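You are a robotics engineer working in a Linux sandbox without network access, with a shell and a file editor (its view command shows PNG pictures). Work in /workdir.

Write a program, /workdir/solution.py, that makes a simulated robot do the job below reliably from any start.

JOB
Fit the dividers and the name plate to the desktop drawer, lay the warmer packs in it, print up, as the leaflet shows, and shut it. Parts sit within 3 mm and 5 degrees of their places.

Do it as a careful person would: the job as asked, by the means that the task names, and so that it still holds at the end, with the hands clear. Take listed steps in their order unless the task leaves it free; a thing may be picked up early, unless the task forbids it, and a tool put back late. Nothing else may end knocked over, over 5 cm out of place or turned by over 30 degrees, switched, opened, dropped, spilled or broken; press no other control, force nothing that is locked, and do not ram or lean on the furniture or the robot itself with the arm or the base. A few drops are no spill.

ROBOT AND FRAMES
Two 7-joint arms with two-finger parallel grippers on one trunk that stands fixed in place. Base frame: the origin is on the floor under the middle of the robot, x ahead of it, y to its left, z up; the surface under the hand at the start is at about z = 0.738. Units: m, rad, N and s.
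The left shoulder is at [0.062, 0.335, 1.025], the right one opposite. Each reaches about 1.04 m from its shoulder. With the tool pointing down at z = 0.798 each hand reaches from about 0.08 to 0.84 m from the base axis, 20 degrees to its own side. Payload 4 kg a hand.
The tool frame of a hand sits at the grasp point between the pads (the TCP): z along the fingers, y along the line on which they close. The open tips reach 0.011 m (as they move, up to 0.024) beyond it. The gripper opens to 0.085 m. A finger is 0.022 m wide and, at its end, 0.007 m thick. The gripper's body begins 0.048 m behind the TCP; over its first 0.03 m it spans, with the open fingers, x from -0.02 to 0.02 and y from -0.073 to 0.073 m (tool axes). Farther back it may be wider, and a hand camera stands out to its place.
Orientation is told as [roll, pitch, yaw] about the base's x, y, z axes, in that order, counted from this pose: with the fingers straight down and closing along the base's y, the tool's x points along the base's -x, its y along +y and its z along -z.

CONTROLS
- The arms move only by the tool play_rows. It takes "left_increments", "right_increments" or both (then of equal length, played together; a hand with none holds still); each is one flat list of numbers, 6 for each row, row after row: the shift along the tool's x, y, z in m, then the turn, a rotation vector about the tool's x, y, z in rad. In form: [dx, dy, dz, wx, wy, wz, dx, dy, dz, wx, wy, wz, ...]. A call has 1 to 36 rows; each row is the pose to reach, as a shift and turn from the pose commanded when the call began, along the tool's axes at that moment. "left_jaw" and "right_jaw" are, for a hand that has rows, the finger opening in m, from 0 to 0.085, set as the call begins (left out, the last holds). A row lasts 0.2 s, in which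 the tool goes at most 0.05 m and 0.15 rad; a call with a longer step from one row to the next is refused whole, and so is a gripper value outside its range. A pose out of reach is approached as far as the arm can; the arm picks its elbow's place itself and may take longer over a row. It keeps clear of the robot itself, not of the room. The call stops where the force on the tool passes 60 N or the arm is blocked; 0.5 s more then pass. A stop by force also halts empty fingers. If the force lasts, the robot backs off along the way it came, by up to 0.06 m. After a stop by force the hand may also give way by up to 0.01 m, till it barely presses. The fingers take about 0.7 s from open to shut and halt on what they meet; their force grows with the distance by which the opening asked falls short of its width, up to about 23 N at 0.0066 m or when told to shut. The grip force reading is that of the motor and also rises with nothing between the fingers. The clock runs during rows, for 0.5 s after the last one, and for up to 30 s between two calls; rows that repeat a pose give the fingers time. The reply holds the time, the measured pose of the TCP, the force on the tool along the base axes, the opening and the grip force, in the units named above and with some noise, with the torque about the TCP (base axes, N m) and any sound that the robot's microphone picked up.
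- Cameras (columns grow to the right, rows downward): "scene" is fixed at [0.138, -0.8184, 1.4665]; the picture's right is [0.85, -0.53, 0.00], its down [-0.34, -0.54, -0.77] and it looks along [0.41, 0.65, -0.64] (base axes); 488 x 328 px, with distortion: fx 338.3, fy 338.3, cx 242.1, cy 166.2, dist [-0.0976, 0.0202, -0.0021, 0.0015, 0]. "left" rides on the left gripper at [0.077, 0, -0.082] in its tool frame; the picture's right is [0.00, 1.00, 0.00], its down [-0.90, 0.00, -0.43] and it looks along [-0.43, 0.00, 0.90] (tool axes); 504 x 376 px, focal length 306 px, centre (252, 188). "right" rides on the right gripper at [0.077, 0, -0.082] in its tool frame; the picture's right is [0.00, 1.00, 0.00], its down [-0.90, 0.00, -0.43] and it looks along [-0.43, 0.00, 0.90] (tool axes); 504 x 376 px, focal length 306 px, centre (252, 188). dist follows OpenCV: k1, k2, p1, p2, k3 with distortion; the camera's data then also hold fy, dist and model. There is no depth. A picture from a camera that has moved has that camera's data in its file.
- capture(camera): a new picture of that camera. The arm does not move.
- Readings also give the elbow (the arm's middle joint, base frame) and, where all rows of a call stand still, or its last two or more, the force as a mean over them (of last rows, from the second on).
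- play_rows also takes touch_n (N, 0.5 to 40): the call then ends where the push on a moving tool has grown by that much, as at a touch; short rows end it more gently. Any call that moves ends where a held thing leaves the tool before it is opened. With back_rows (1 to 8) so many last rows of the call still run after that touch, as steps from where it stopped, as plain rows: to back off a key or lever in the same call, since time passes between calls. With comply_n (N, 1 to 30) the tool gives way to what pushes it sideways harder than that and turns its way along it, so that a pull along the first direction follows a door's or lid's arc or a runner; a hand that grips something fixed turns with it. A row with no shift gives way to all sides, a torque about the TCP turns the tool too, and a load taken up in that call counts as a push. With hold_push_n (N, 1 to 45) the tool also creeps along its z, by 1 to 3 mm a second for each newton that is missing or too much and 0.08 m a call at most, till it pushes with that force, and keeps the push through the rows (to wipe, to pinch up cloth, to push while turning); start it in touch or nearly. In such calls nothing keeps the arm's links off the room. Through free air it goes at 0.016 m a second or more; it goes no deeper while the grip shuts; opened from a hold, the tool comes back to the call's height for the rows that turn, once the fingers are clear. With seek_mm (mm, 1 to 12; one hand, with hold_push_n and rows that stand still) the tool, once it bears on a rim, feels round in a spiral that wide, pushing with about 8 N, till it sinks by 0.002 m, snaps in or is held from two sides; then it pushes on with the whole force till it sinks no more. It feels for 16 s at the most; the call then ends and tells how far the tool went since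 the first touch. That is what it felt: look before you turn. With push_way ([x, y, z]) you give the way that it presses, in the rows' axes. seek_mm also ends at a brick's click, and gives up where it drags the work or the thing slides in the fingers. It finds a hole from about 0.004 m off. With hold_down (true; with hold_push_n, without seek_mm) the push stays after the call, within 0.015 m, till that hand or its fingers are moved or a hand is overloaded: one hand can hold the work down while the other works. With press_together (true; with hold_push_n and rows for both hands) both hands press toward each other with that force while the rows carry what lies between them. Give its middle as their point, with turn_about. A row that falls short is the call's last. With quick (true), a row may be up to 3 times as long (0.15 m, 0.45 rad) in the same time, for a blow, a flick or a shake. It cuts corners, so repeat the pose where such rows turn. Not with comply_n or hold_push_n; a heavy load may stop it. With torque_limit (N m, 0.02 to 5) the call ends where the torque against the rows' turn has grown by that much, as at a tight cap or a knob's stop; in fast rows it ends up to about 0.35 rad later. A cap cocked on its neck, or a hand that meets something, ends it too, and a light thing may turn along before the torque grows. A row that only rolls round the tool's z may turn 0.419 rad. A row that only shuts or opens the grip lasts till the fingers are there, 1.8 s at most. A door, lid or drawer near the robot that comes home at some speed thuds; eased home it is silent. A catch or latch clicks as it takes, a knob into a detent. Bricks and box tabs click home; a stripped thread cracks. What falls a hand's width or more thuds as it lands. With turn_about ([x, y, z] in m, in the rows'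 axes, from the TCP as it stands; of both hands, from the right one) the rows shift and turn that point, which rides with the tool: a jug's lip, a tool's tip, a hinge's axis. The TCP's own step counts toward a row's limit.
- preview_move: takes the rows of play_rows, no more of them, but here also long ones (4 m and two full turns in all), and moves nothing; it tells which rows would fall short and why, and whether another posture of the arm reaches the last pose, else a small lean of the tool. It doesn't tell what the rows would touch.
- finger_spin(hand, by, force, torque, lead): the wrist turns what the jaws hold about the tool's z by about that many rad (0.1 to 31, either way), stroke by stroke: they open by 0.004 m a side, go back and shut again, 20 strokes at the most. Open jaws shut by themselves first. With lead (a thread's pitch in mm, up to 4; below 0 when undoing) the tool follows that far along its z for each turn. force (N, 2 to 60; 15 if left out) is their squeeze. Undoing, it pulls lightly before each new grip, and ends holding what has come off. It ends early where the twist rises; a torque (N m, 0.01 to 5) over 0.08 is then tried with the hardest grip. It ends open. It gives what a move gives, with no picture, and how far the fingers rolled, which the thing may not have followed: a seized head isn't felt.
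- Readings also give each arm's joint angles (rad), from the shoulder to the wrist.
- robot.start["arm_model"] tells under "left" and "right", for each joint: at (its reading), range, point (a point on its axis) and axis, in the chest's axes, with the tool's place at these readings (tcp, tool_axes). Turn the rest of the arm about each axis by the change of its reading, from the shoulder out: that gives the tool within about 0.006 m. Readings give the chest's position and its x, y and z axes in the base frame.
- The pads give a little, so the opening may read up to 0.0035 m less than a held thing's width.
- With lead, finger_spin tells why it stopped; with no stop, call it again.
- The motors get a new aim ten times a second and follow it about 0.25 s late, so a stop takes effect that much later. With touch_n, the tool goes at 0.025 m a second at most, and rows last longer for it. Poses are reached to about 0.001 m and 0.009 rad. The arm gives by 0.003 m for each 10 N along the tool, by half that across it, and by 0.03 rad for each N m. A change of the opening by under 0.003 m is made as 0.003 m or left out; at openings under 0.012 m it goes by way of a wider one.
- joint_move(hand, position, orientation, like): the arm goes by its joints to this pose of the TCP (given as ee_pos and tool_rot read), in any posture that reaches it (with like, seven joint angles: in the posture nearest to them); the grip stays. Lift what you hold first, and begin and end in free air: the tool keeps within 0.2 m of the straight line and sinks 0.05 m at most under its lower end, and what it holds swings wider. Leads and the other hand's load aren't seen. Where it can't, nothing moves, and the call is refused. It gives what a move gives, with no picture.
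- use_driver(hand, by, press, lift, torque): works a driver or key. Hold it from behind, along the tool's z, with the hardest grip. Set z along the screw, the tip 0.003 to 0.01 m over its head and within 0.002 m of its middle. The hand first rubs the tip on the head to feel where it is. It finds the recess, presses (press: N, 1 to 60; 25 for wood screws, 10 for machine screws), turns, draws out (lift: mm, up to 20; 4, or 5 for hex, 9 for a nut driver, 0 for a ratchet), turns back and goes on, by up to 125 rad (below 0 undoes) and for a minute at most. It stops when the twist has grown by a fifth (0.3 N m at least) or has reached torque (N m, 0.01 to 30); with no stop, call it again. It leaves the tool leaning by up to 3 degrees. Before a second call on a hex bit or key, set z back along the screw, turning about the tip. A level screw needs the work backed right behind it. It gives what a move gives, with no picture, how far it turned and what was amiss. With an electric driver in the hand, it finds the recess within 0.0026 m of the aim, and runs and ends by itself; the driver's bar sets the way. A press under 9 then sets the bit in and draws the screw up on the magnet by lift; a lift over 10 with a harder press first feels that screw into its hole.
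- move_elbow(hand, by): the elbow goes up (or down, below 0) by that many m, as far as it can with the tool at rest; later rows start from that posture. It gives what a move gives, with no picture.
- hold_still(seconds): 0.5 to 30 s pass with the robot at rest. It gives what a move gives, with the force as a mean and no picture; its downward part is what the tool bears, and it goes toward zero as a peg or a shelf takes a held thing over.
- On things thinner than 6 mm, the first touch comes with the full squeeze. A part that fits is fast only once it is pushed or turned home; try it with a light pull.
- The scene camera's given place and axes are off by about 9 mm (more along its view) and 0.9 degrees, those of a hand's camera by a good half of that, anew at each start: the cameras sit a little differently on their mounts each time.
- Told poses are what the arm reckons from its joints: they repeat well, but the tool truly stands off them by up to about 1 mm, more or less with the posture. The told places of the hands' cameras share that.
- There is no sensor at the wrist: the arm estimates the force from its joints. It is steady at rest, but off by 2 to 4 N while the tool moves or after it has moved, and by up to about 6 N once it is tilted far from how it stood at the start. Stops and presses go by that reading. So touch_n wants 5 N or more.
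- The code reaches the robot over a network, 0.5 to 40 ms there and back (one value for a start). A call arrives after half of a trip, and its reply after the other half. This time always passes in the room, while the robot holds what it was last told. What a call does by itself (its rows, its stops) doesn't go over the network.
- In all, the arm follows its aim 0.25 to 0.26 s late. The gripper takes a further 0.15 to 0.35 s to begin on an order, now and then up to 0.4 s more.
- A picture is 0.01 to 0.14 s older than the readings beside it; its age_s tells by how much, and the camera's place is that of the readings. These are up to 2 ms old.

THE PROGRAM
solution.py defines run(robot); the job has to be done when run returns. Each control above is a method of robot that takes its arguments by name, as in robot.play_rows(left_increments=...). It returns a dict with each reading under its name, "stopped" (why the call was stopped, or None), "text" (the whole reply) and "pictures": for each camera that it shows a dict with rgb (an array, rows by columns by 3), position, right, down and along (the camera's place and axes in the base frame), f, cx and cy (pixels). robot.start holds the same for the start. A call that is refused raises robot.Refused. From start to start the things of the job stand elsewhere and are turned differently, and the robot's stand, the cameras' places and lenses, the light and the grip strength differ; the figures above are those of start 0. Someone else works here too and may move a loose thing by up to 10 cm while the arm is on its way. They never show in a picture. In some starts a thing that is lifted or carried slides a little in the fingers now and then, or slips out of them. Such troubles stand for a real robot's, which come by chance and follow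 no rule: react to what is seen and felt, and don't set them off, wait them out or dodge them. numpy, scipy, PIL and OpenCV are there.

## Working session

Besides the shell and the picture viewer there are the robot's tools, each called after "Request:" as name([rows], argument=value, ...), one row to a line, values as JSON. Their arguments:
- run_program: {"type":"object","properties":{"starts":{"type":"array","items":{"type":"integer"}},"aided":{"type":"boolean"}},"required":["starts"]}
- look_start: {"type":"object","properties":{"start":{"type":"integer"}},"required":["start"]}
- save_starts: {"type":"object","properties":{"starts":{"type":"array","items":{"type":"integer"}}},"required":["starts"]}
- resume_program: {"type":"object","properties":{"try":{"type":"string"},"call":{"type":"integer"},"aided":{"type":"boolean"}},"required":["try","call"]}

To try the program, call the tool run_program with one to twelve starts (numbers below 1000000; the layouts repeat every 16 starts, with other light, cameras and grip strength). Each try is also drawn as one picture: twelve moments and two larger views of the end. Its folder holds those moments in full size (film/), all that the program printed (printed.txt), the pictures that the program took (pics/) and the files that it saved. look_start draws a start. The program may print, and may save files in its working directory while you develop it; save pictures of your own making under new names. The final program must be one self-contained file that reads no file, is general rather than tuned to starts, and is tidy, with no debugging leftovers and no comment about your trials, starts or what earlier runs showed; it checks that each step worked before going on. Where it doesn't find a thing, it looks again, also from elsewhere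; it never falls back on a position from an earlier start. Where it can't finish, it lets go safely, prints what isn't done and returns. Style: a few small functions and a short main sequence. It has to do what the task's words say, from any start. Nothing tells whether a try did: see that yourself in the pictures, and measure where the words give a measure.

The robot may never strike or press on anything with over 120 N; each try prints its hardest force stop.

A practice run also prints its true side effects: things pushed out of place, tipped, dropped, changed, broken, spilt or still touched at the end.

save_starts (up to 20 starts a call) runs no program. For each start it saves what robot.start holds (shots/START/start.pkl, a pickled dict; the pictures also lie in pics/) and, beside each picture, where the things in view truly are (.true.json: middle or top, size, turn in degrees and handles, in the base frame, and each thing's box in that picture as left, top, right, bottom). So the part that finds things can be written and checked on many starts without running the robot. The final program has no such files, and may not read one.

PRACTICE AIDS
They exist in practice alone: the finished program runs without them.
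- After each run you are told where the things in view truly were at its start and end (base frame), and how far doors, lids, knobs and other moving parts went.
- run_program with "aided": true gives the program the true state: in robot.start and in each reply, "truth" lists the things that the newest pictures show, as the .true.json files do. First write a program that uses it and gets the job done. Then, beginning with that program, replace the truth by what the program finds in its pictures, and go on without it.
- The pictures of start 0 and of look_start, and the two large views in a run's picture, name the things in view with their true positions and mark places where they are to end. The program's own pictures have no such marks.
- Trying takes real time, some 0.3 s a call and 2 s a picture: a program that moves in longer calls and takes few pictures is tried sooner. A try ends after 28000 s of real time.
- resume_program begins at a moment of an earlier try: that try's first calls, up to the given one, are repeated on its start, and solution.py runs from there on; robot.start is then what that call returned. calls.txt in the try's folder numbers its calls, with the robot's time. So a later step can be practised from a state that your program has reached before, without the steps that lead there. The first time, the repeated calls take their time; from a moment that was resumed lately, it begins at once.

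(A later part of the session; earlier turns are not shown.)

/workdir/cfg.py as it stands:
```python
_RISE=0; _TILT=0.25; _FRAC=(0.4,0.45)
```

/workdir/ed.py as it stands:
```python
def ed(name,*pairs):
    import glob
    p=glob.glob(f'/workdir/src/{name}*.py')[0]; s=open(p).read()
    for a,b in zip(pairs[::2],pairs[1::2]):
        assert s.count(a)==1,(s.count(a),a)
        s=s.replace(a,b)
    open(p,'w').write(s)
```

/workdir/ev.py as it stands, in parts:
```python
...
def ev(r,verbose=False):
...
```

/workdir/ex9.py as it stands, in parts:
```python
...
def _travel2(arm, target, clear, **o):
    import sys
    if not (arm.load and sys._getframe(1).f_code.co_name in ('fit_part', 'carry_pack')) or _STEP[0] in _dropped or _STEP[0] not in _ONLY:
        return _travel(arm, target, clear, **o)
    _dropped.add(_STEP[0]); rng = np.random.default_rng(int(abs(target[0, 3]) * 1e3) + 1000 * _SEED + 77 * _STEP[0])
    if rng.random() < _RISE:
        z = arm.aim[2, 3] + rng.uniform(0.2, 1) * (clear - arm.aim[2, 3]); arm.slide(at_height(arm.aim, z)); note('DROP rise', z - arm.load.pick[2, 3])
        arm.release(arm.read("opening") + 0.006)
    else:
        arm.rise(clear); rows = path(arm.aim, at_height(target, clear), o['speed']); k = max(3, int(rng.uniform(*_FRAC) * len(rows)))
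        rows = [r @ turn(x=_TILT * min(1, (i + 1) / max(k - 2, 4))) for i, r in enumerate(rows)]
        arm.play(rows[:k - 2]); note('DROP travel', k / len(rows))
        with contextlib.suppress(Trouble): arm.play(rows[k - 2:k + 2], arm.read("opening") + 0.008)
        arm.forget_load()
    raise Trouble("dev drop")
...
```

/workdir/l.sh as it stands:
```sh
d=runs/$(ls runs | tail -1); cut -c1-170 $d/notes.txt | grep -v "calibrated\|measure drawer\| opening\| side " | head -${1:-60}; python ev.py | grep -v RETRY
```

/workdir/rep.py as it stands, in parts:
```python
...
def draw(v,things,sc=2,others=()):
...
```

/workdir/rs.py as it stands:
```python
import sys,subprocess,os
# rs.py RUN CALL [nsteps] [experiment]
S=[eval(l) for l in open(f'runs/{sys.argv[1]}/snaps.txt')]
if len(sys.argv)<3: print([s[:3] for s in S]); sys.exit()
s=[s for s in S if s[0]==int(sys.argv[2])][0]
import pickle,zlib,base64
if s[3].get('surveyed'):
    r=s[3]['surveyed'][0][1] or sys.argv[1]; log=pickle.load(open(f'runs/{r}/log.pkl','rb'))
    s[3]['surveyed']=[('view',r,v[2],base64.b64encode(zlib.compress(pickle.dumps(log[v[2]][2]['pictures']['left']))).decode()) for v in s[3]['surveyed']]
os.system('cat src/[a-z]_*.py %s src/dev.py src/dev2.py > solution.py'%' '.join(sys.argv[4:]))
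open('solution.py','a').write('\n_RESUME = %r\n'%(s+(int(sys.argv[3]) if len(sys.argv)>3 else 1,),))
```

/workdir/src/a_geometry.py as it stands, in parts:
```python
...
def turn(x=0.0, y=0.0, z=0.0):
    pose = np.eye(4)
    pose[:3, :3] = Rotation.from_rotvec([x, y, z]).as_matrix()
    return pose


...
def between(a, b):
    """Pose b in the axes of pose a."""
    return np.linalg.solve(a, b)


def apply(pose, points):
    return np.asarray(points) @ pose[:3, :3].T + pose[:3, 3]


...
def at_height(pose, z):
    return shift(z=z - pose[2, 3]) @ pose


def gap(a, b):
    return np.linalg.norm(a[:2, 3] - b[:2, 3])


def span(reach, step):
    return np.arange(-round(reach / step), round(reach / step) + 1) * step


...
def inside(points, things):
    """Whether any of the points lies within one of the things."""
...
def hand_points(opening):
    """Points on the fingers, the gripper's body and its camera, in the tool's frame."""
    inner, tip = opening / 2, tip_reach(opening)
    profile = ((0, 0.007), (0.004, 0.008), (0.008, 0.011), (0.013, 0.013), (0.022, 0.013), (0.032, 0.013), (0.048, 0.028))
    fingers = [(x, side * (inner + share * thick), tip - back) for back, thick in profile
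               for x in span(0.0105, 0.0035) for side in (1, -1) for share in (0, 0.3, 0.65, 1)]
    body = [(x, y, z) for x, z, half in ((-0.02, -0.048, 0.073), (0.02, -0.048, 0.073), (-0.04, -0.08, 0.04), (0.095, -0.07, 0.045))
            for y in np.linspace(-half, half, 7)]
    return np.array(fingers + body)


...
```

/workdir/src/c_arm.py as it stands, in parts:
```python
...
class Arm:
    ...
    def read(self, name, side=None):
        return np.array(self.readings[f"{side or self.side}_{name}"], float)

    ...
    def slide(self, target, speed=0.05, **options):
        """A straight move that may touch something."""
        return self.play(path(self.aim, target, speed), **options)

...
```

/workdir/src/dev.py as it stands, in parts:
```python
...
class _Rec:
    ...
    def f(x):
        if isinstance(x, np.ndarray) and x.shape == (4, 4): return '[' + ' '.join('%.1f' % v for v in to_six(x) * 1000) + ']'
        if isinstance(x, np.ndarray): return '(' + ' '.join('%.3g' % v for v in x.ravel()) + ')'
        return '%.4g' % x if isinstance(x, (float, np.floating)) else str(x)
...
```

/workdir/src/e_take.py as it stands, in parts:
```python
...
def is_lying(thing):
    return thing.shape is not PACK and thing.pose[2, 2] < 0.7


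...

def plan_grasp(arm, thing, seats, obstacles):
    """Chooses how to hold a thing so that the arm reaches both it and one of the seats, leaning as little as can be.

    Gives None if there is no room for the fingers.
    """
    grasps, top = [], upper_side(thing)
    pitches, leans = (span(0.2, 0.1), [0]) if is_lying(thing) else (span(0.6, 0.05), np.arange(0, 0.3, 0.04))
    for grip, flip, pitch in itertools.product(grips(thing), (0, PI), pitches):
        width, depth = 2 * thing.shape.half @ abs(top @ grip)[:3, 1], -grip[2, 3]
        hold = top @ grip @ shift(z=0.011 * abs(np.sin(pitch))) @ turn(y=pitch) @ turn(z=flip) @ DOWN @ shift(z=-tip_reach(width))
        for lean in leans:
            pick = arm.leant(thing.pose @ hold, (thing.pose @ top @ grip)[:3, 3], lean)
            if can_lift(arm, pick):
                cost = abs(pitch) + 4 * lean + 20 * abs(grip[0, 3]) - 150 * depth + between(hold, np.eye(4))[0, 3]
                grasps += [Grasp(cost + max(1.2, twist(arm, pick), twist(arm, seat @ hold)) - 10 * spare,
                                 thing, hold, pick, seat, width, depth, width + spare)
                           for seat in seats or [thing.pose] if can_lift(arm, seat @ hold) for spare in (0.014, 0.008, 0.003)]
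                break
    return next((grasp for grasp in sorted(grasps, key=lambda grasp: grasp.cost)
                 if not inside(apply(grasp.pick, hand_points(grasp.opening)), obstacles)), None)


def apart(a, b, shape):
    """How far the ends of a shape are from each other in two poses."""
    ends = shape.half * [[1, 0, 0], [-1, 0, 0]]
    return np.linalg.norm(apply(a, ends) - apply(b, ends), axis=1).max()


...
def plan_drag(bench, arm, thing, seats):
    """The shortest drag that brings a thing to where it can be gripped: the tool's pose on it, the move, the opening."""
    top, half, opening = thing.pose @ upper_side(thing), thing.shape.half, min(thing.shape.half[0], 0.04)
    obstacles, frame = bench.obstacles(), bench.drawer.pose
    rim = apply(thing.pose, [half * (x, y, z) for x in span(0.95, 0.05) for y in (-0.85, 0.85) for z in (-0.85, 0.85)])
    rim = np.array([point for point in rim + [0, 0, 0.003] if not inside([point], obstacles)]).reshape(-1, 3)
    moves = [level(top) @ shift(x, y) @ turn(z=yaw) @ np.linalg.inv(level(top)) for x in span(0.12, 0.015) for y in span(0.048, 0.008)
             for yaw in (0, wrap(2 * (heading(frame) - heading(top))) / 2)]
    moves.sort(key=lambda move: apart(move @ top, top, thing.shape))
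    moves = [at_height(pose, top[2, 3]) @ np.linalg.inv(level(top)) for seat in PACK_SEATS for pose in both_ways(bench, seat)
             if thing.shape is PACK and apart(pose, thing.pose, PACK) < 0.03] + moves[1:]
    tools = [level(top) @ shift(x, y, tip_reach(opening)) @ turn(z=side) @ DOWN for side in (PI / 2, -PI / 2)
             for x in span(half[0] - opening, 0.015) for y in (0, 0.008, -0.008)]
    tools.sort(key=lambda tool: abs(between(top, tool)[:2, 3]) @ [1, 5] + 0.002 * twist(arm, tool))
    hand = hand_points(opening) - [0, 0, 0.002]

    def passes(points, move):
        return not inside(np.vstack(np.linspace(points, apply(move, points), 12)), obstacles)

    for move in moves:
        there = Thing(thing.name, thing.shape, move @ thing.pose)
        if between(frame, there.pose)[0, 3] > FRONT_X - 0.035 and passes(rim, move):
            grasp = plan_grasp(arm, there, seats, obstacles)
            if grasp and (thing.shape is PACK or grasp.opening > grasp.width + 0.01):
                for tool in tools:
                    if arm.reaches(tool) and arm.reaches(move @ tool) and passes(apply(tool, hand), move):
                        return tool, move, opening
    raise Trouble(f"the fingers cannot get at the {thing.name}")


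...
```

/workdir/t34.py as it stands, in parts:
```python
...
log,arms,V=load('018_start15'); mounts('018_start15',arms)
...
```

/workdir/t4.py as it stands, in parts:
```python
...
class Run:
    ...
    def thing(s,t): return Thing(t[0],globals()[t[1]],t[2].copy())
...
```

```bash
cd /workdir && sh l.sh 70
```

```text
12 slide -0.009786 -0.01049 2.765
13 slide -0.009982 -0.01049 4.29
14 slide -0.009982 -0.01049 6.808
33 way up (2.59 2.47)
33 FALLEN short divider 0.9122 [-6.0 339.6 5.2 6.3 2.0 -19.7]
36 part 0.9956
36 located short divider [0.0 -0.6 0.1 -6.2 -2.1 -0.4] (0.01 0 0) 0.018
38 part 1
38 located short divider [-0.0 0.1 0.2 0.0 0.0 -1.1] (-0 0 0) 0.018
41 grip 0.0041 (24.3) (1.4 0 0.6) [0.3 -0.4 0.1 -3.0 -2.0 2.5]
49 in hand 0.9283 [-0.2 -0.6 0.8 11.4 -1.5 -0.2]
52 entered 0.6816 [-0.3 0.1 -0.3 0.0 0.6 0.0] [0.5 0.4 -0.4 4.4 -4.5 -3.4] (1.1 -0.6 0.2)
53 down [1.2 0.3 1.2 4.4 -1.5 -3.4] (1.6 0.7 5.6)
57 SEATED short divider 0.6243 [0.1 -0.1 0.4 0.4 2.2 -0.1]
57 RETRY fit_part the short divider does not sit in its place
69 change 1.76
75 way up (2.44 2.29)
75 FALLEN short divider 0.7742 [-6.1 305.5 5.5 21.1 1.3 -25.5]
78 part 1
78 located short divider [0.0 -0.8 0.2 -21.1 -1.5 -0.8] (0.02 0.01 0) 0.018
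80 part 1
80 located short divider [0.0 -0.0 0.2 0.0 0.0 -0.1] (-0 0 0) 0.018
83 grip 0.0041 (24.5) (1.6 -0.8 0.3) [-0.1 0.1 0.2 -2.0 0.0 -4.8]
91 in hand 0.8985 [0.4 -0.5 -0.0 6.2 -4.7 -0.8]
94 entered 0.4678 [-0.4 0.1 -2.2 -0.0 28.9 0.0] [1.0 -0.2 12.5 1.2 -8.7 -4.0] (-0.1 -1.3 1.2)
94 RETRY insert
98 in hand 0.9211 [-0.0 -0.2 2.7 3.3 -23.3 -0.6]
101 entered 0.4386 [-0.3 0.1 0.3 0.0 -5.5 -0.0] [0.0 -1.4 13.0 -4.5 0.9 4.5] (0.4 -0.6 0.3)
101 RETRY insert
105 in hand 0.8709 [0.7 -0.1 -0.2 0.9 1.5 -0.1]
108 entered 0.6985 [-0.4 0.1 0.7 0.0 -8.9 -0.0] [-0.2 -0.1 13.0 3.4 -0.1 -5.3] (1.5 0.2 0.1)
108 RETRY insert
112 in hand 0.8767 [0.1 -0.0 -2.3 -4.0 -27.7 1.3]
115 entered 0.4503 [-0.2 0.1 -0.0 -0.0 1.2 0.0] [0.3 -0.0 12.8 -0.6 -1.7 3.4] (0.4 -0.8 2)
115 RETRY insert
119 in hand 0.9091 [0.4 -0.3 0.1 0.8 -2.9 -1.2]
122 entered 0.7071 [-0.3 0.1 -0.2 -0.0 -10.3 -0.0] [-0.3 0.2 13.5 -3.8 2.7 2.3] (0 -0.7 -1)
122 RETRY insert
126 in hand 0.8555 [-0.0 0.2 -0.0 0.3 5.2 -0.6]
129 entered 0.6576 [-0.6 0.1 -0.8 -0.0 1.2 -0.0] [0.2 -0.7 13.1 0.5 -1.5 0.8] (0.2 0.8 0.8)
129 RETRY insert
130 RETRY fit_part the short divider does not go into its guides
148 change 1.751
154 way up (2.41 2.27)
154 FALLEN short divider 0.7788 [-6.6 304.5 6.0 15.2 3.2 -24.6]
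157 part 0.9964
157 located short divider [0.1 -0.7 0.1 -15.2 -3.4 -0.5] (0.01 0.01 0) 0.018
159 part 1
159 located short divider [0.0 0.2 0.2 0.0 0.0 -0.6] (-0 0 0) 0.018
162 grip 0.0041 (24.9) (-0.7 1 0.1) [-0.0 0.3 0.6 -2.0 -2.0 -5.1]
165 RETRY fit_part it slipped out of the fingers
177 change 1.736
183 way up (2.44 2.31)
183 FALLEN short divider 0.7548 [-5.0 304.1 6.0 20.3 3.9 -21.7]
186 part 1
186 located short divider [0.1 -0.8 0.2 -20.3 -4.1 -1.2] (0.02 0.01 0) 0.018
188 part 1
188 located short divider [-0.0 0.1 0.2 0.0 0.0 0.6] (-0 0 0) 0.018
191 grip 0.0041 (24.5) (-0.2 1.8 0.8) [0.2 -0.1 -0.5 2.0 0.0 1.0]
199 in hand 0.8841 [-0.1 -0.3 -1.1 6.2 -5.8 -1.6]
202 entered 0.5263 [-0.5 0.2 -0.0 -0.0 -1.6 0.0] [0.2 -0.7 12.9 2.2 -2.8 2.9] (1.2 -0.5 1.7)
202 RETRY insert
206 in hand 0.875 [0.2 -0.2 0.3 0.9 0.7 1.0]
209 entered 0.62 [-0.6 0.2 0.6 -0.0 -10.8 0.0] [0.8 0.1 13.1 -3.8 -2.8 -4.5] (0.6 -0.7 1)
209 RETRY insert
213 in hand 0.8377 [0.7 -0.3 -0.9 0.7 11.3 0.7]
216 entered 0.7107 [-0.6 0.1 0.9 -0.0 -13.1 0.0] [-0.4 -0.1 13.5 0.8 5.8 0.8] (-0.8 -0.4 2.4)
216 RETRY insert
220 in hand 0.9015 [0.7 -0.1 -0.5 0.1 7.7 -1.0]
223 entered 0.4639 [-0.8 0.2 -0.4 0.0 -2.5 0.0] [0.5 0.4 14.0 1.0 1.4 0.9] (0.1 1.2 1.4)
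030_start40 calls 433 placed 1 worst short divider [0.5 0.8 0.1] yaw 0 tilt 0 open 0.1962
   1 fit_part>park>move: right  (: joint 4 at its end (1 is at the shoulder)
   92 <genexpr>>slide: touch
   164 travel>rise>move: slip
   200 <genexpr>>slide: touch
    P: Stopped: the short divider does not go into its guides. Not done: fit the short divider, fit the sho
```

```bash
cd /workdir && cat > x.sh <<'E'
# x.sh "config" : dev build with deliberate drops
echo "$1" > cfg.py; cat src/[a-z]_*.py ex9.py cfg.py src/dev.py src/dev2.py > solution.py; python -c "import solution"
E
sh x.sh "_RISE=0; _TILT=0.25; _FRAC=(0.45,0.5); _ONLY={3}; _LAST=3"
```

```text
(no output)
```

Request:
run_program(starts=[24], aided=true)

```text
start 24: the program ran to its end; ended at 635 s after 306 calls; force stops 0; side effects: none; picture: runs/031_start24/film.png
truly, at the start (base frame, m): long divider middle [0.576, 0.434, 0.766], turned 10.0 degrees; short divider middle [0.491, 0.454, 0.766], turned 10.0 degrees; short divider middle [0.485, 0.489, 0.766], turned 10.0 degrees; short divider middle [0.479, 0.523, 0.766], turned 10.0 degrees; name plate middle [0.629, 0.535, 0.768], turned -80.0 degrees; foot warmer pack middle [0.531, -0.139, 0.76], turned -76.0 degrees; foot warmer pack middle [0.637, -0.209, 0.76], turned -77.0 degrees; foot warmer pack middle [0.728, -0.192, 0.76], turned 104.0 degrees; foot warmer pack middle [0.802, -0.088, 0.76], turned -75.0 degrees; hand warmer pack middle [0.547, -0.226, 0.76], turned -83.0 degrees; hand warmer pack middle [0.621, -0.122, 0.76], turned 99.0 degrees; hand warmer pack middle [0.712, -0.105, 0.76], turned -82.0 degrees; hand warmer pack middle [0.818, -0.175, 0.76], turned -81.0 degrees; desktop drawer middle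 [0.53, 0.15, 0.771], slid to 0.1943 (shut 0.0, open 0.2); divider tray middle [0.566, 0.493, 0.753], turned -80.0 degrees; warmer tray middle [0.674, -0.157, 0.749], turned -79.0 degrees
truly, at the end (base frame, m): long divider middle [0.559, 0.156, 0.777], turned -78.0 degrees; short divider middle [0.468, 0.354, 0.746], turned 12.0 degrees; short divider middle [0.485, 0.489, 0.766], turned 10.0 degrees; short divider middle [0.479, 0.523, 0.766], turned 10.0 degrees; name plate middle [0.629, 0.535, 0.768], turned -80.0 degrees; foot warmer pack middle [0.531, -0.139, 0.76], turned -76.0 degrees; foot warmer pack middle [0.637, -0.209, 0.76], turned -77.0 degrees; foot warmer pack middle [0.728, -0.192, 0.76], turned 104.0 degrees; foot warmer pack middle [0.802, -0.088, 0.76], turned -75.0 degrees; hand warmer pack middle [0.547, -0.226, 0.76], turned -83.0 degrees; hand warmer pack middle [0.621, -0.122, 0.76], turned 99.0 degrees; hand warmer pack middle [0.712, -0.105, 0.76], turned -82.0 degrees; hand warmer pack middle [0.818, -0.175, 0.76], turned -81.0 degrees; desktop drawer middle [0.525, 0.149, 0.771], slid to 0.1991 (shut 0.0, open 0.2); divider tray middle [0.566, 0.493, 0.753], turned -80.0 degrees; desktop drawer unit middle [0.76, 0.198, 0.78], turned -78.0 degrees
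truly, parts that move: desktop drawer slides from 0 (shut) to 200 (open) mm: 194.3 at the start, 194.3 to 200 on the way, 199.1 at the end
Stopped: the fingers meet something beside the short divider. Not done: fit the short divider, fit the short divider, fit the short divider, measure the cells, lay a foot warmer pack, lay a foot warmer pack, lay a foot warmer pack, lay a foot warmer pack, lay a hand warmer pack, lay a hand warmer pack, lay a hand warmer pack, lay a hand warmer pack, press the dividers home, fit the name plate, shut the drawer.
```

```bash
cd /workdir && sh l.sh 70 | sed -n '/DROP/,$p'
```

```text
100 DROP travel 0.4545
101 RETRY fit_part dev drop
114 change 1.628
120 way up (2.4 2.15)
120 FALLEN short divider 0.9482 [-4.9 220.0 -14.6 1571.0 7.1 6.7]
120 drag short divider [-4.9 220.0 -14.6 1571.0 7.1 6.7] [-49.8 211.6 -14.6 1571.0 0.2 -0.2]
123 drag touch [0.0 0.7 0.9 0.0 -5.0 2.6] [0.0 0.7 0.9 0.0 -5.0 2.6] (-0.5 0 0.8)
124 dragged [-0.2 -2.3 1.2 5.0 2.0 -5.2] (1.5 2.8 5.1)
125 RETRY fit_part the fingers cannot get at the short divider
136 change 1.59
142 way up (2.22 2.07)
142 FALLEN short divider 0.9257 [-46.4 211.3 -14.3 1570.8 4.0 4.8]
145 part 0.8759
145 located short divider [0.9 0.0 0.6 -0.0 -3.5 0.0] (0 -0 0) 0.046
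147 part 0.8403
147 located short divider [-0.0 0.0 0.1 -0.0 -0.1 -0.0] (0 -0 0) 0.046
149 touch [0.3 0.6 -3.1 -4.0 1.6 0.7] (-1.7 -0.9 0.1)
149 drag short divider [-45.6 210.6 -14.3 1570.8 1.2 1.9] [-45.6 210.6 -14.3 1570.8 -0.3 0.3]
153 drag touch [-0.1 0.2 1.2 -2.0 -3.0 -0.9] [-0.1 0.2 1.2 -2.0 -3.0 -0.9] (0.1 0 0.2)
154 dragged [-0.1 0.0 1.3 -2.0 -3.0 -2.9] (-1.1 0.2 6.3)
155 RETRY fit_part the fingers meet something beside the short divider
167 slide 0.0002788 -0.001821 1.536
168 slide -0.0002311 -0.001821 2.653
169 slide -0.0002311 -0.001821 4.755
170 slide -0.0002311 -0.001821 8.055
171 slide -0.0002311 -0.001821 9.471
172 slide -0.000782 -0.001821 12.74
185 change 1.63
191 way up (2.18 2.03)
191 FALLEN short divider 0.9138 [-48.5 212.7 -14.7 1570.8 2.7 3.6]
194 part 0.8429
194 located short divider [1.0 0.0 0.4 -0.0 -3.1 0.0] (0 -0 0) 0.046
196 part 0.8852
196 located short divider [-0.0 0.0 0.2 0.0 1.4 -0.1] (0 -0 0) 0.046
198 touch [-0.2 -0.3 -3.2 -0.0 2.4 -0.6] (0.1 -2 -1.5)
198 drag short divider [-47.5 212.1 -14.7 1570.8 1.4 2.3] [-47.5 212.1 -14.7 1570.8 -0.4 0.4]
202 drag touch [0.0 -0.2 1.5 -2.0 2.0 -0.2] [0.0 -0.2 1.5 -2.0 2.0 -0.2] (0.2 -0.3 1.1)
203 dragged [0.3 -0.2 1.6 -4.0 2.0 5.5] (-0.8 -1.4 4.5)
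204 RETRY fit_part the fingers meet something beside the short divider
216 slide -0.000464 -0.00188 2.282
217 slide -0.000464 -0.00188 5.011
218 slide -0.0005618 -0.00188 6.582
231 change 1.599
237 way up (2.16 2.02)
237 FALLEN short divider 0.9014 [-48.2 212.8 -14.4 1571.1 3.1 3.7]
240 part 0.8794
240 located short divider [0.9 0.0 0.6 -0.0 -3.0 0.0] (0 -0 0) 0.046
242 part 0.8651
031_start24 calls 307 placed 1 worst long divider [-0.7 -0.1  1.1] yaw 0 tilt 0 open 0.1991
   122 pick_part>drag_clear>slide: touch
   148 pick_part>take>slide: touch
   152 pick_part>drag_clear>slide: touch
   197 pick_part>take>slide: touch
   201 pick_part>drag_clear>slide: touch
   243 pick_part>take>slide: touch
   248 pick_part>drag_clear>slide: touch
   289 pick_part>take>slide: touch
   293 pick_part>drag_clear>slide: touch
    P: Stopped: the fingers meet something beside the short divider. Not done: fit the short divider, fit t
```

```bash
cd /workdir && python - <<'E'
from t58 import *
R=Run('031_start24'); f=R.sel('locate_part',147,147)[-1]; t,vs,o=R.get(f); t.pose=f['after']; D=o[0].pose
r=R.log[148][2]; print(r['text'][:200]); print(apply(np.linalg.inv(D),r['left_ee_pos'])*1000,r['left_tool_rot'],r['left_opening'],r['left_torque'],r['left_ft_force'],R.log[147][2]['left_ft_force'],R.log[147][2]['left_ee_pos'],r['left_ee_pos'],r['time']-R.log[147][2]['time'],six(between(D,o[1].pose)))
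cv2.imwrite('my/d1.png',np.hstack([draw(R.V[k],[t,o[0],o[1]],1.4,o) for k in(144,146)]))
E
```

```text
time: 302.3
left_ee_pos: [0.3916, 0.3364, 0.7747]
left_tool_rot: [0.004, 0.002, -2.934]
left_ft_force: [-1.7, -0.9, 0.1]
left_torque: [0.14, -0.28, 0.21]
left_opening: 0.0464
left_grasp_force: 0.0
lef
[-126.31  209.84   14.11] [0.004, 0.002, -2.934] 0.0464 [0.14, -0.28, 0.21] [-1.7, -0.9, 0.1] [0.7, 0.1, 0.3] [0.3916, 0.3371, 0.7778] [0.3916, 0.3364, 0.7747] 1.900000000000034 [ 74.07 327.13 -15.05   0.     0.   -26.93]
```

View /workdir/my/d1.png

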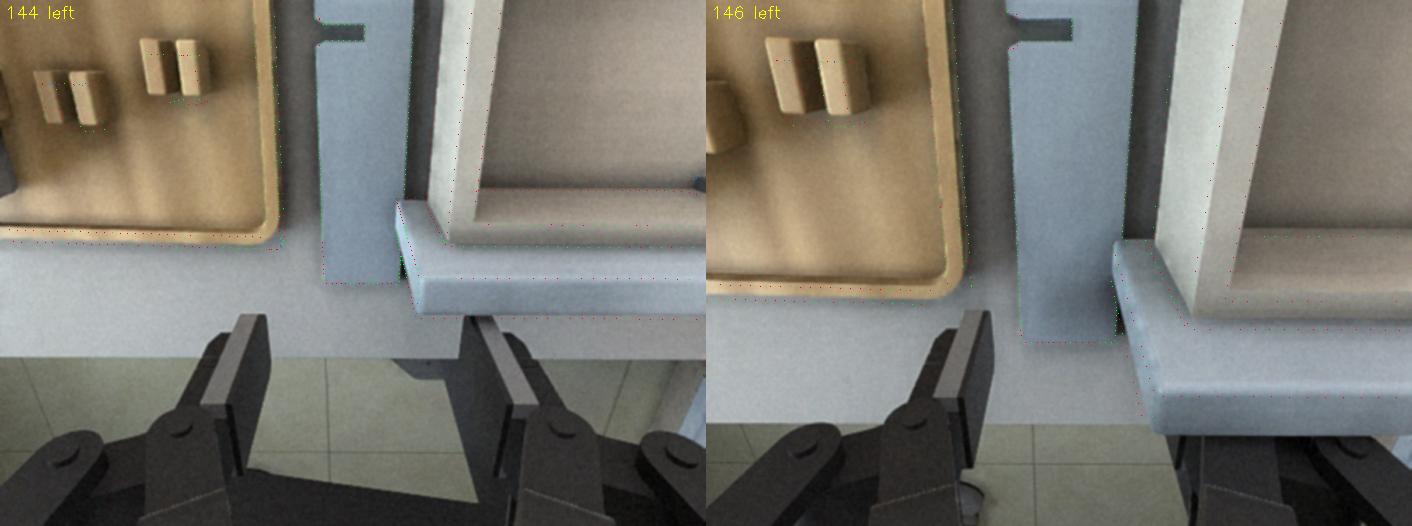

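```bash
cd /workdir && python - <<'E'
from ed import ed
ed('a_','''    fingers = [(x, side * (inner + share * thick), tip - back) for back, thick in profile
               for x in span(0.0105, 0.0035) for side''','''    fingers = [(x * (0.011 + back / 4), side * (inner + share * thick), tip - back) for back, thick in profile
               for x in span(1, 1 / 3) for side''')
ed('e_','''    return next((grasp for grasp in sorted(grasps, key=lambda grasp: grasp.cost)
                 if not inside(apply(grasp.pick, hand_points(grasp.opening)), obstacles)), None)''',
'''    return next((grasp for grasp in sorted(grasps, key=lambda grasp: grasp.cost) if has_room(grasp, obstacles)), None)''',
'''def plan_grasp(''','''def has_room(grasp, obstacles):
    margins = {0, is_lying(grasp.thing) * (grasp.opening - grasp.width) / 2}
    return not any(inside(apply(grasp.pick, hand_points(grasp.opening + margin)), obstacles) for margin in margins)


def plan_grasp(''','''- 10 * spare,''','''- (10 + 50 * is_lying(thing)) * spare,''',
'''    moves.sort(key=lambda move: apart(move @ top, top, thing.shape))
''','''    moves = sorted((move for move in moves if gap(move @ top, top) > 0.005), key=lambda move: apart(move @ top, top, thing.shape))
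''','+ moves[1:]','+ moves')
E
python rs.py 031_start24; python rs.py 031_start24 100 1
```

```text
[(0, 'step', 1), (26, 'step', 2), (75, 'step', 3), (100, 'let_go', 3), (103, 'step', 3), (124, 'let_go', 3), (127, 'step', 3), (154, 'let_go', 3), (157, 'step', 3), (203, 'let_go', 3), (206, 'step', 3), (250, 'let_go', 3), (253, 'step', 3), (295, 'let_go', 3)]
```

Request:
resume_program(try="031_start24", call=100, aided=true)

```text
start 24: the program ran to its end; ended at 370 s after 83 calls; force stops 0; side effects: none; picture: runs/032_start24/film.png
truly, at the start (base frame, m): long divider middle [0.576, 0.434, 0.766], turned 10.0 degrees; short divider middle [0.491, 0.454, 0.766], turned 10.0 degrees; short divider middle [0.485, 0.489, 0.766], turned 10.0 degrees; short divider middle [0.479, 0.523, 0.766], turned 10.0 degrees; name plate middle [0.629, 0.535, 0.768], turned -80.0 degrees; foot warmer pack middle [0.531, -0.139, 0.76], turned -76.0 degrees; foot warmer pack middle [0.637, -0.209, 0.76], turned -77.0 degrees; foot warmer pack middle [0.728, -0.192, 0.76], turned 104.0 degrees; foot warmer pack middle [0.802, -0.088, 0.76], turned -75.0 degrees; hand warmer pack middle [0.547, -0.226, 0.76], turned -83.0 degrees; hand warmer pack middle [0.621, -0.122, 0.76], turned 99.0 degrees; hand warmer pack middle [0.712, -0.105, 0.76], turned -82.0 degrees; hand warmer pack middle [0.818, -0.175, 0.76], turned -81.0 degrees; desktop drawer middle [0.53, 0.15, 0.771], slid to 0.1943 (shut 0.0, open 0.2); divider tray middle [0.566, 0.493, 0.753], turned -80.0 degrees; warmer tray middle [0.674, -0.157, 0.749], turned -79.0 degrees
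truly, at the end (base frame, m): long divider middle [0.559, 0.156, 0.777], turned -78.0 degrees; short divider middle [0.541, 0.245, 0.777], turned 12.0 degrees; short divider middle [0.485, 0.489, 0.766], turned 10.0 degrees; short divider middle [0.479, 0.523, 0.766], turned 10.0 degrees; name plate middle [0.629, 0.535, 0.768], turned -80.0 degrees; foot warmer pack middle [0.531, -0.139, 0.76], turned -76.0 degrees; foot warmer pack middle [0.637, -0.209, 0.76], turned -77.0 degrees; foot warmer pack middle [0.728, -0.192, 0.76], turned 104.0 degrees; foot warmer pack middle [0.802, -0.088, 0.76], turned -75.0 degrees; hand warmer pack middle [0.547, -0.226, 0.76], turned -83.0 degrees; hand warmer pack middle [0.621, -0.122, 0.76], turned 99.0 degrees; hand warmer pack middle [0.712, -0.105, 0.76], turned -82.0 degrees; hand warmer pack middle [0.818, -0.175, 0.76], turned -81.0 degrees; desktop drawer middle [0.524, 0.149, 0.771], slid to 0.1999 (shut 0.0, open 0.2); desktop drawer unit middle [0.76, 0.198, 0.78], turned -78.0 degrees; divider tray middle [0.566, 0.493, 0.753], turned -80.0 degrees
truly, parts that move: desktop drawer slides from 0 (shut) to 200 (open) mm: 194.3 at the start, 194.3 to 200 on the way, 199.9 at the end
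```

```bash
cd /workdir && sh l.sh 50
```

```text
14 change 1.601
20 way up (2.39 2.17)
20 FALLEN short divider 0.9409 [-4.7 219.8 -14.3 1570.9 7.6 7.7]
20 drag short divider [-4.7 219.8 -14.3 1570.9 7.6 7.7] [-64.7 219.3 -14.3 1570.9 7.6 7.7]
23 drag touch [-0.3 0.3 1.2 -2.0 -4.0 2.2] [-0.3 0.3 1.2 -2.0 -4.0 2.2] (0.6 -1.1 0.6)
24 dragged [-0.1 -2.6 1.4 5.0 3.0 -3.8] (2.2 0.6 7.6)
25 RETRY fit_part the fingers cannot get at the short divider
36 change 1.592
42 way up (2.23 2.04)
42 FALLEN short divider 0.9309 [-61.5 218.4 -14.4 1571.2 7.7 8.4]
45 part 0.8658
45 located short divider [0.8 0.0 0.7 -0.0 -1.6 -0.1] (0 -0 0) 0.046
47 part 0.9389
47 located short divider [-0.0 0.0 0.1 -0.0 -1.5 -0.1] (0 -0 0) 0.046
50 grip 0.0319 (25.8) (-1.1 -0.8 5.2) [0.7 -0.2 4.8 -0.4 -2.3 3.8]
60 offer [500.9 0.7 961.2 446.8 -0.7 5.9] (0.305 0.555 0.288 2.14 -1.49 1.28 1.07)
62 part 0.8678
62 located short divider [0.0 -3.9 -0.1 -34.8 -0.1 3.5] (0.44 -0.15 0) 0.018
64 part 0.9328
64 located short divider [-0.0 0.2 -0.2 4.2 0.0 0.3] (0.41 -0.15 0) 0.018
67 grip 0.0041 (34.6) (-0.4 0.4 0.1) [1.0 -0.5 -0.3 1.9 -1.1 4.4]
76 in hand 0.9149 [-0.4 -0.1 1.4 -2.4 9.9 -1.3]
79 entered 0.7556 [0.4 -0.1 -0.2 -0.0 -4.8 -0.0] [-0.0 0.3 0.3 2.6 0.9 2.4] (-1.3 -1.5 0.8)
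80 down [0.2 0.5 1.3 2.6 4.9 2.4] (-1 -1 0.4)
84 SEATED short divider 0.8086 [0.0 -0.0 0.5 -13.9 -2.5 -0.1]
032_start24 calls 84 placed 2 worst short divider [0.8 0.5 1.1] yaw 0 tilt 0 open 0.1999
   22 pick_part>drag_clear>slide: touch
```

```bash
cd /workdir && python - <<'E'
s=open('ex9.py').read()
s=s.replace("    if rng.random() < _RISE:","    tilt = rng.normal(0, _TILT), rng.normal(0, 0.6 * _TILT)\n    if rng.random() < _RISE:").replace("turn(x=_TILT * min(1, (i + 1) / max(k - 2, 4)))","turn(*np.multiply(tilt, min(1, (i + 1) / 10)))").replace("arm.slide(at_height(arm.aim, z))","arm.slide(at_height(arm.aim, z) @ turn(*np.multiply(tilt, 0.6)))")
open('ex9.py','w').write(s)
E
cat > m.sh <<'E'
p=$(ls runs | tail -1 | cut -c1-3)
for d in runs/${1:-$p}*; do echo $d; grep "DROP\|RETRY\|CRASH\|FALLEN\| drag [a-s]\|offer\|studied" $d/notes.txt | grep -v "dev drop" | sed 's/ divider//; s/RETRY [a-z_]*_[a-z]*/R/; s/\([0-9]\)\.[0-9]\([] ]\)/\1\2/g' | cut -c1-100; python ev.py $(basename $d) | head -1; done
E
sh x.sh "_TILT=0.12; _LAST=5"
```

```text
(no output)
```

Request:
run_program(starts=[2,3,5,12], aided=true)

```text
start 2: the program ran to its end; ended at 763 s after 378 calls; force stops 0; side effects: none; picture: runs/033_start2/film.png
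truly, at the start (base frame, m): long divider middle [0.598, 0.297, 0.77], turned 17.0 degrees; short divider middle [0.511, 0.307, 0.77], turned 17.0 degrees; short divider middle [0.501, 0.341, 0.77], turned 17.0 degrees; short divider middle [0.49, 0.374, 0.77], turned 17.0 degrees; name plate middle [0.638, 0.404, 0.772], turned -73.0 degrees; foot warmer pack middle [0.49, -0.309, 0.764], turned -82.0 degrees; foot warmer pack middle [0.588, -0.39, 0.764], turned -83.0 degrees; foot warmer pack middle [0.68, -0.383, 0.764], turned 98.0 degrees; foot warmer pack middle [0.765, -0.288, 0.764], turned -81.0 degrees; hand warmer pack middle [0.497, -0.397, 0.764], turned -89.0 degrees; hand warmer pack middle [0.581, -0.302, 0.764], turned 93.0 degrees; hand warmer pack middle [0.673, -0.295, 0.764], turned -88.0 degrees; hand warmer pack middle [0.772, -0.375, 0.764], turned -87.0 degrees; desktop drawer middle [0.525, -0.009, 0.776], slid to 0.1832 (shut 0.0, open 0.2); warmer tray middle [0.631, -0.342, 0.753], turned -85.0 degrees; divider tray middle [0.58, 0.355, 0.757], turned -73.0 degrees
truly, at the end (base frame, m): long divider middle [0.545, -0.006, 0.781], turned 96.0 degrees; short divider middle [0.535, 0.083, 0.781], turned 6.0 degrees; short divider middle [0.544, -0.006, 0.781], turned 6.0 degrees; short divider middle [0.555, -0.096, 0.781], turned 6.0 degrees; name plate middle [0.638, 0.405, 0.772], turned -73.0 degrees; foot warmer pack middle [0.49, -0.309, 0.764], turned -82.0 degrees; foot warmer pack middle [0.588, -0.39, 0.764], turned -83.0 degrees; foot warmer pack middle [0.68, -0.383, 0.764], turned 98.0 degrees; foot warmer pack middle [0.765, -0.288, 0.764], turned -81.0 degrees; hand warmer pack middle [0.497, -0.397, 0.764],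 turned -89.0 degrees; hand warmer pack middle [0.581, -0.302, 0.764], turned 93.0 degrees; hand warmer pack middle [0.673, -0.295, 0.764], turned -88.0 degrees; hand warmer pack middle [0.772, -0.375, 0.764], turned -87.0 degrees; desktop drawer middle [0.509, -0.01, 0.776], slid to 0.1994 (shut 0.0, open 0.2); desktop drawer unit middle [0.748, 0.016, 0.784], turned -84.0 degrees; warmer tray middle [0.631, -0.342, 0.753], turned -85.0 degrees
truly, parts that move: desktop drawer slides from 0 (shut) to 200 (open) mm: 183.2 at the start, 183.2 to 200 on the way, 199.4 at the end

start 3: the program ran to its end; ended at 680 s after 309 calls; force stops 0; side effects: none; picture: runs/033_start3/film.png
truly, at the start (base frame, m): long divider middle [0.566, 0.344, 0.767], turned -5.0 degrees; short divider middle [0.49, 0.387, 0.767], turned -5.0 degrees; short divider middle [0.493, 0.421, 0.767], turned -5.0 degrees; short divider middle [0.497, 0.456, 0.767], turned -5.0 degrees; name plate middle [0.645, 0.427, 0.769], turned -95.0 degrees; foot warmer pack middle [0.447, -0.261, 0.761], turned -82.0 degrees; foot warmer pack middle [0.546, -0.341, 0.761], turned -83.0 degrees; foot warmer pack middle [0.638, -0.333, 0.761], turned 98.0 degrees; foot warmer pack middle [0.722, -0.238, 0.761], turned -81.0 degrees; hand warmer pack middle [0.443, -0.336, 0.761], turned -83.0 degrees; hand warmer pack middle [0.539, -0.253, 0.761], turned 93.0 degrees; hand warmer pack middle [0.63, -0.246, 0.761], turned -88.0 degrees; hand warmer pack middle [0.73, -0.326, 0.761], turned -87.0 degrees; desktop drawer middle [0.5, 0.043, 0.772], slid to 0.1779 (shut 0.0, open 0.2); divider tray middle [0.572, 0.404, 0.754], turned -95.0 degrees; warmer tray middle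 [0.588, -0.293, 0.75], turned -85.0 degrees
truly, at the end (base frame, m): long divider middle [0.514, 0.044, 0.778], turned -86.0 degrees; short divider middle [0.495, 0.273, 0.747], turned 5.0 degrees; short divider middle [0.508, 0.134, 0.778], turned 3.0 degrees; short divider middle [0.497, 0.456, 0.767], turned -5.0 degrees; name plate middle [0.645, 0.427, 0.769], turned -95.0 degrees; foot warmer pack middle [0.447, -0.261, 0.761], turned -82.0 degrees; foot warmer pack middle [0.546, -0.341, 0.761], turned -83.0 degrees; hand warmer pack middle [0.443, -0.336, 0.761], turned -83.0 degrees; hand warmer pack middle [0.539, -0.253, 0.761], turned 93.0 degrees; hand warmer pack middle [0.63, -0.246, 0.761], turned -88.0 degrees; hand warmer pack middle [0.73, -0.326, 0.761], turned -87.0 degrees; divider tray middle [0.572, 0.403, 0.754], turned -95.0 degrees; warmer tray middle [0.588, -0.293, 0.75], turned -85.0 degrees
truly, parts that move: desktop drawer slides from 0 (shut) to 200 (open) mm: 177.9 at the start, 177.9 to 200 on the way, 200 at the end
Stopped: the short divider is not to be seen. Not done: fit the short divider, fit the short divider, measure the cells, lay a foot warmer pack, lay a foot warmer pack, lay a foot warmer pack, lay a foot warmer pack, lay a hand warmer pack, lay a hand warmer pack, lay a hand warmer pack, lay a hand warmer pack, press the dividers home, fit the name plate, shut the drawer.

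start 5: the program ran to its end; ended at 626 s after 294 calls; force stops 0; side effects: none; picture: runs/033_start5/film.png
truly, at the start (base frame, m): long divider middle [0.538, 0.266, 0.759], turned -3.0 degrees; short divider middle [0.461, 0.306, 0.759], turned -3.0 degrees; short divider middle [0.463, 0.341, 0.759], turned -3.0 degrees; short divider middle [0.465, 0.376, 0.759], turned -3.0 degrees; name plate middle [0.614, 0.352, 0.761], turned -93.0 degrees; foot warmer pack middle [0.453, -0.324, 0.753], turned -84.0 degrees; foot warmer pack middle [0.55, -0.407, 0.753], turned -85.0 degrees; foot warmer pack middle [0.642, -0.401, 0.753], turned 96.0 degrees; foot warmer pack middle [0.729, -0.308, 0.753], turned -83.0 degrees; hand warmer pack middle [0.458, -0.412, 0.753], turned -91.0 degrees; hand warmer pack middle [0.545, -0.319, 0.753], turned 91.0 degrees; hand warmer pack middle [0.637, -0.313, 0.753], turned -90.0 degrees; hand warmer pack middle [0.734, -0.396, 0.753], turned -89.0 degrees; desktop drawer middle [0.507, -0.04, 0.765], slid to 0.1817 (shut 0.0, open 0.2); warmer tray middle [0.593, -0.36, 0.742], turned -87.0 degrees; desktop drawer unit middle [0.729, -0.027, 0.773], turned -87.0 degrees
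truly, at the end (base frame, m): long divider middle [0.526, -0.038, 0.77], turned -87.0 degrees; short divider middle [0.5, 0.182, 0.739], turned -167.0 degrees; short divider middle [0.463, 0.342, 0.759], turned -3.0 degrees; short divider middle [0.465, 0.377, 0.759], turned -3.0 degrees; name plate middle [0.614, 0.353, 0.761], turned -93.0 degrees; foot warmer pack middle [0.453, -0.324, 0.753], turned -84.0 degrees; foot warmer pack middle [0.55, -0.407, 0.753], turned -85.0 degrees; foot warmer pack middle [0.642, -0.401, 0.753], turned 96.0 degrees; hand warmer pack middle [0.458, -0.412, 0.753], turned -91.0 degrees; hand warmer pack middle [0.545, -0.319, 0.753], turned 91.0 degrees; hand warmer pack middle [0.734, -0.396, 0.753], turned -89.0 degrees; desktop drawer middle [0.49, -0.041, 0.765], slid to 0.1982 (shut 0.0, open 0.2); divider tray middle [0.542, 0.327, 0.746], turned -93.0 degrees; warmer tray middle [0.593, -0.36, 0.742], turned -87.0 degrees; desktop drawer unit middle [0.729, -0.027, 0.773], turned -87.0 degrees
truly, parts that move: desktop drawer slides from 0 (shut) to 200 (open) mm: 181.7 at the start, 181.7 to 200 on the way, 198.2 at the end
Stopped: the fingers meet something beside the short divider. Not done: fit the short divider, fit the short divider, fit the short divider, measure the cells, lay a foot warmer pack, lay a foot warmer pack, lay a foot warmer pack, lay a foot warmer pack, lay a hand warmer pack, lay a hand warmer pack, lay a hand warmer pack, lay a hand warmer pack, press the dividers home, fit the name plate, shut the drawer.

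start 12: the program ran to its end; ended at 703 s after 346 calls; force stops 0; side effects: none; picture: runs/033_start12/film.png
truly, at the start (base frame, m): long divider middle [0.592, 0.322, 0.769], turned 3.0 degrees; short divider middle [0.51, 0.354, 0.769], turned 3.0 degrees; short divider middle [0.509, 0.389, 0.769], turned 3.0 degrees; short divider middle [0.507, 0.424, 0.769], turned 3.0 degrees; name plate middle [0.658, 0.415, 0.771], turned -87.0 degrees; foot warmer pack middle [0.469, -0.246, 0.763], turned -87.0 degrees; foot warmer pack middle [0.562, -0.333, 0.763], turned -88.0 degrees; foot warmer pack middle [0.654, -0.333, 0.763], turned 93.0 degrees; foot warmer pack middle [0.745, -0.244, 0.763], turned -86.0 degrees; hand warmer pack middle [0.47, -0.334, 0.763], turned -94.0 degrees; hand warmer pack middle [0.561, -0.245, 0.763], turned 88.0 degrees; hand warmer pack middle [0.653, -0.245, 0.763], turned -93.0 degrees; hand warmer pack middle [0.746, -0.332, 0.763], turned -92.0 degrees; desktop drawer middle [0.529, 0.043, 0.775], slid to 0.1858 (shut 0.0, open 0.2); warmer tray middle [0.608, -0.289, 0.752], turned -90.0 degrees; divider tray middle [0.589, 0.382, 0.756], turned -87.0 degrees
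truly, at the end (base frame, m): long divider middle [0.551, 0.044, 0.78], turned 91.0 degrees; short divider middle [0.549, 0.134, 0.78], turned 1.0 degrees; short divider middle [0.551, 0.044, 0.78], turned 1.0 degrees; short divider middle [0.553, -0.046, 0.78], turned 1.0 degrees; name plate middle [0.657, 0.414, 0.771], turned -87.0 degrees; foot warmer pack middle [0.469, -0.246, 0.763], turned -87.0 degrees; foot warmer pack middle [0.562, -0.333, 0.763], turned -88.0 degrees; foot warmer pack middle [0.654, -0.333, 0.763], turned 93.0 degrees; foot warmer pack middle [0.745, -0.244, 0.763], turned -86.0 degrees; hand warmer pack middle [0.47, -0.334, 0.763], turned -94.0 degrees; hand warmer pack middle [0.561, -0.245, 0.763], turned 88.0 degrees; hand warmer pack middle [0.653, -0.245, 0.763], turned -93.0 degrees; hand warmer pack middle [0.746, -0.332, 0.763], turned -92.0 degrees; desktop drawer middle [0.515, 0.043, 0.775], slid to 0.2 (shut 0.0, open 0.2); desktop drawer unit middle [0.756, 0.048, 0.783], turned -89.0 degrees; warmer tray middle [0.608, -0.289, 0.752], turned -90.0 degrees
truly, parts that move: desktop drawer slides from 0 (shut) to 200 (open) mm: 185.8 at the start, 185.8 to 200 on the way, 200 at the end
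```

```bash
cd /workdir && sh m.sh
```

```text
runs/033_start12
61 DROP travel 0.7857
80 FALLEN long 0.9481 [-5 50 21 1435 -953 -1043]
96 offer [499 0 964 450 1 -2] (-0.367 0.881 -0.742 1.64 -0.836 0.798 0.496)
143 DROP travel 0.6667
162 FALLEN short 0.9417 [0 125 34 1569 75 76]
177 offer [499 0 965 444 3 -2] (-0.372 0.887 -0.75 1.64 -0.833 0.798 0.494)
223 DROP travel 0.2353
242 FALLEN short 0.9709 [-24 311 5 -68 -2 24]
288 DROP travel 0.2727
307 FALLEN short 0.976 [-27 276 -0 1540 58 -75]
323 offer [499 -0 963 453 -3 -2] (-0.389 0 -0.691 2.02 -1.17 0.749 0.85)
033_start12 calls 347 placed 4 worst short divider [0.8 0.2 0.1] yaw 0 tilt 0 open 0.2000
runs/033_start2
62 DROP travel 0.6667
81 FALLEN long 0.9338 [11 103 46 1339 -790 -698]
96 offer [500 -0 964 453 3 -2] (-0.103 0.757 -0.278 1.65 -1.16 1.05 0.689)
141 DROP rise 0.05473
160 FALLEN short 0.9673 [5 316 6 13 3 193]
206 DROP travel 0.4118
225 FALLEN short 0.9563 [5 220 -14 1568 102 102]
232 drag short [5 219 -14 1568 102 100] [-69 218 -14 1571 0 -0]
238 R the fingers meet something beside the short
255 FALLEN short 0.9415 [-64 219 -14 1571 35 34]
274 offer [499 -0 964 447 -60 -261] (0.482 0.646 0.635 2.05 -1.46 1.55 1.16)
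321 DROP travel 0.7273
340 FALLEN short 0.958 [-6 51 34 1569 80 78]
355 offer [499 0 964 444 -2 -3] (0.419 0.792 0.572 1.68 -1.53 1.54 0.817)
033_start2 calls 379 placed 4 worst short divider [ 0.9 -0.5  0.1] yaw 0 tilt 0 open 0.1994
runs/033_start3
70 DROP travel 0.7333
89 FALLEN long 0.9465 [11 70 23 1226 1273 1399]
105 offer [439 -100 961 405 243 1030] (-1.37 -0.637 -2.38 2.16 -0.621 -0.485 1.47)
151 DROP travel 0.6154
170 FALLEN short 0.896 [-2 205 -14 -1570 -23 23]
170 drag short [-2 205 -14 -1570 -23 23] [-2 229 -14 -1570 -23 23]
175 R the fingers cannot get at the short
192 FALLEN short 0.9883 [4 378 5 -19 3 -155]
229 R the short is not where it was
247 FALLEN short 0.5406 [-1 380 -0 5 21 -157]
247 R the short is not to be seen
261 FALLEN short 0.5354 [-1 381 -1 -191 20 -160]
261 R the short is not to be seen
275 FALLEN short 0.558 [-3 385 4 -435 38 -156]
275 R the short is not to be seen
289 FALLEN short 0.5086 [-2 384 11 -390 21 -148]
289 R the short is not to be seen
303 FALLEN short 0.5098 [-2 384 10 -357 -0 -149]
303 R the short is not to be seen
033_start3 calls 310 placed 2 worst long divider [0.7 0.9 1.1] yaw 1 tilt 0 open 0.2000
runs/033_start5
67 DROP rise 0.07234
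86 FALLEN long 0.9426 [31 304 6 -53 1 -117]
132 DROP travel 0.7692
151 FALLEN short 0.9255 [-12 238 -14 1567 120 120]
158 drag short [-11 238 -14 1567 118 118] [-9 222 -14 1567 118 118]
164 R the fingers meet something beside the short
182 FALLEN short 0.9103 [-9 223 -14 1567 119 119]
189 drag short [-9 222 -14 1567 118 118] [5 224 -14 1567 118 118]
195 R the fingers meet something beside the short
212 FALLEN short 0.927 [3 224 -14 1567 125 125]
219 drag short [4 223 -14 1567 125 125] [-10 221 -14 1567 125 125]
225 R the fingers meet something beside the short
242 FALLEN short 0.9266 [-9 222 -14 1566 126 126]
249 drag short [-9 222 -14 1566 124 124] [5 224 -14 1566 124 124]
255 R the fingers meet something beside the short
272 FALLEN short 0.9139 [1 225 -14 1566 132 132]
279 drag short [2 224 -14 1566 131 131] [-12 222 -14 1566 131 131]
285 R the fingers meet something beside the short
033_start5 calls 295 placed 1 worst long divider [0.7 1.  0.1] yaw 0 tilt 0 open 0.1982
```

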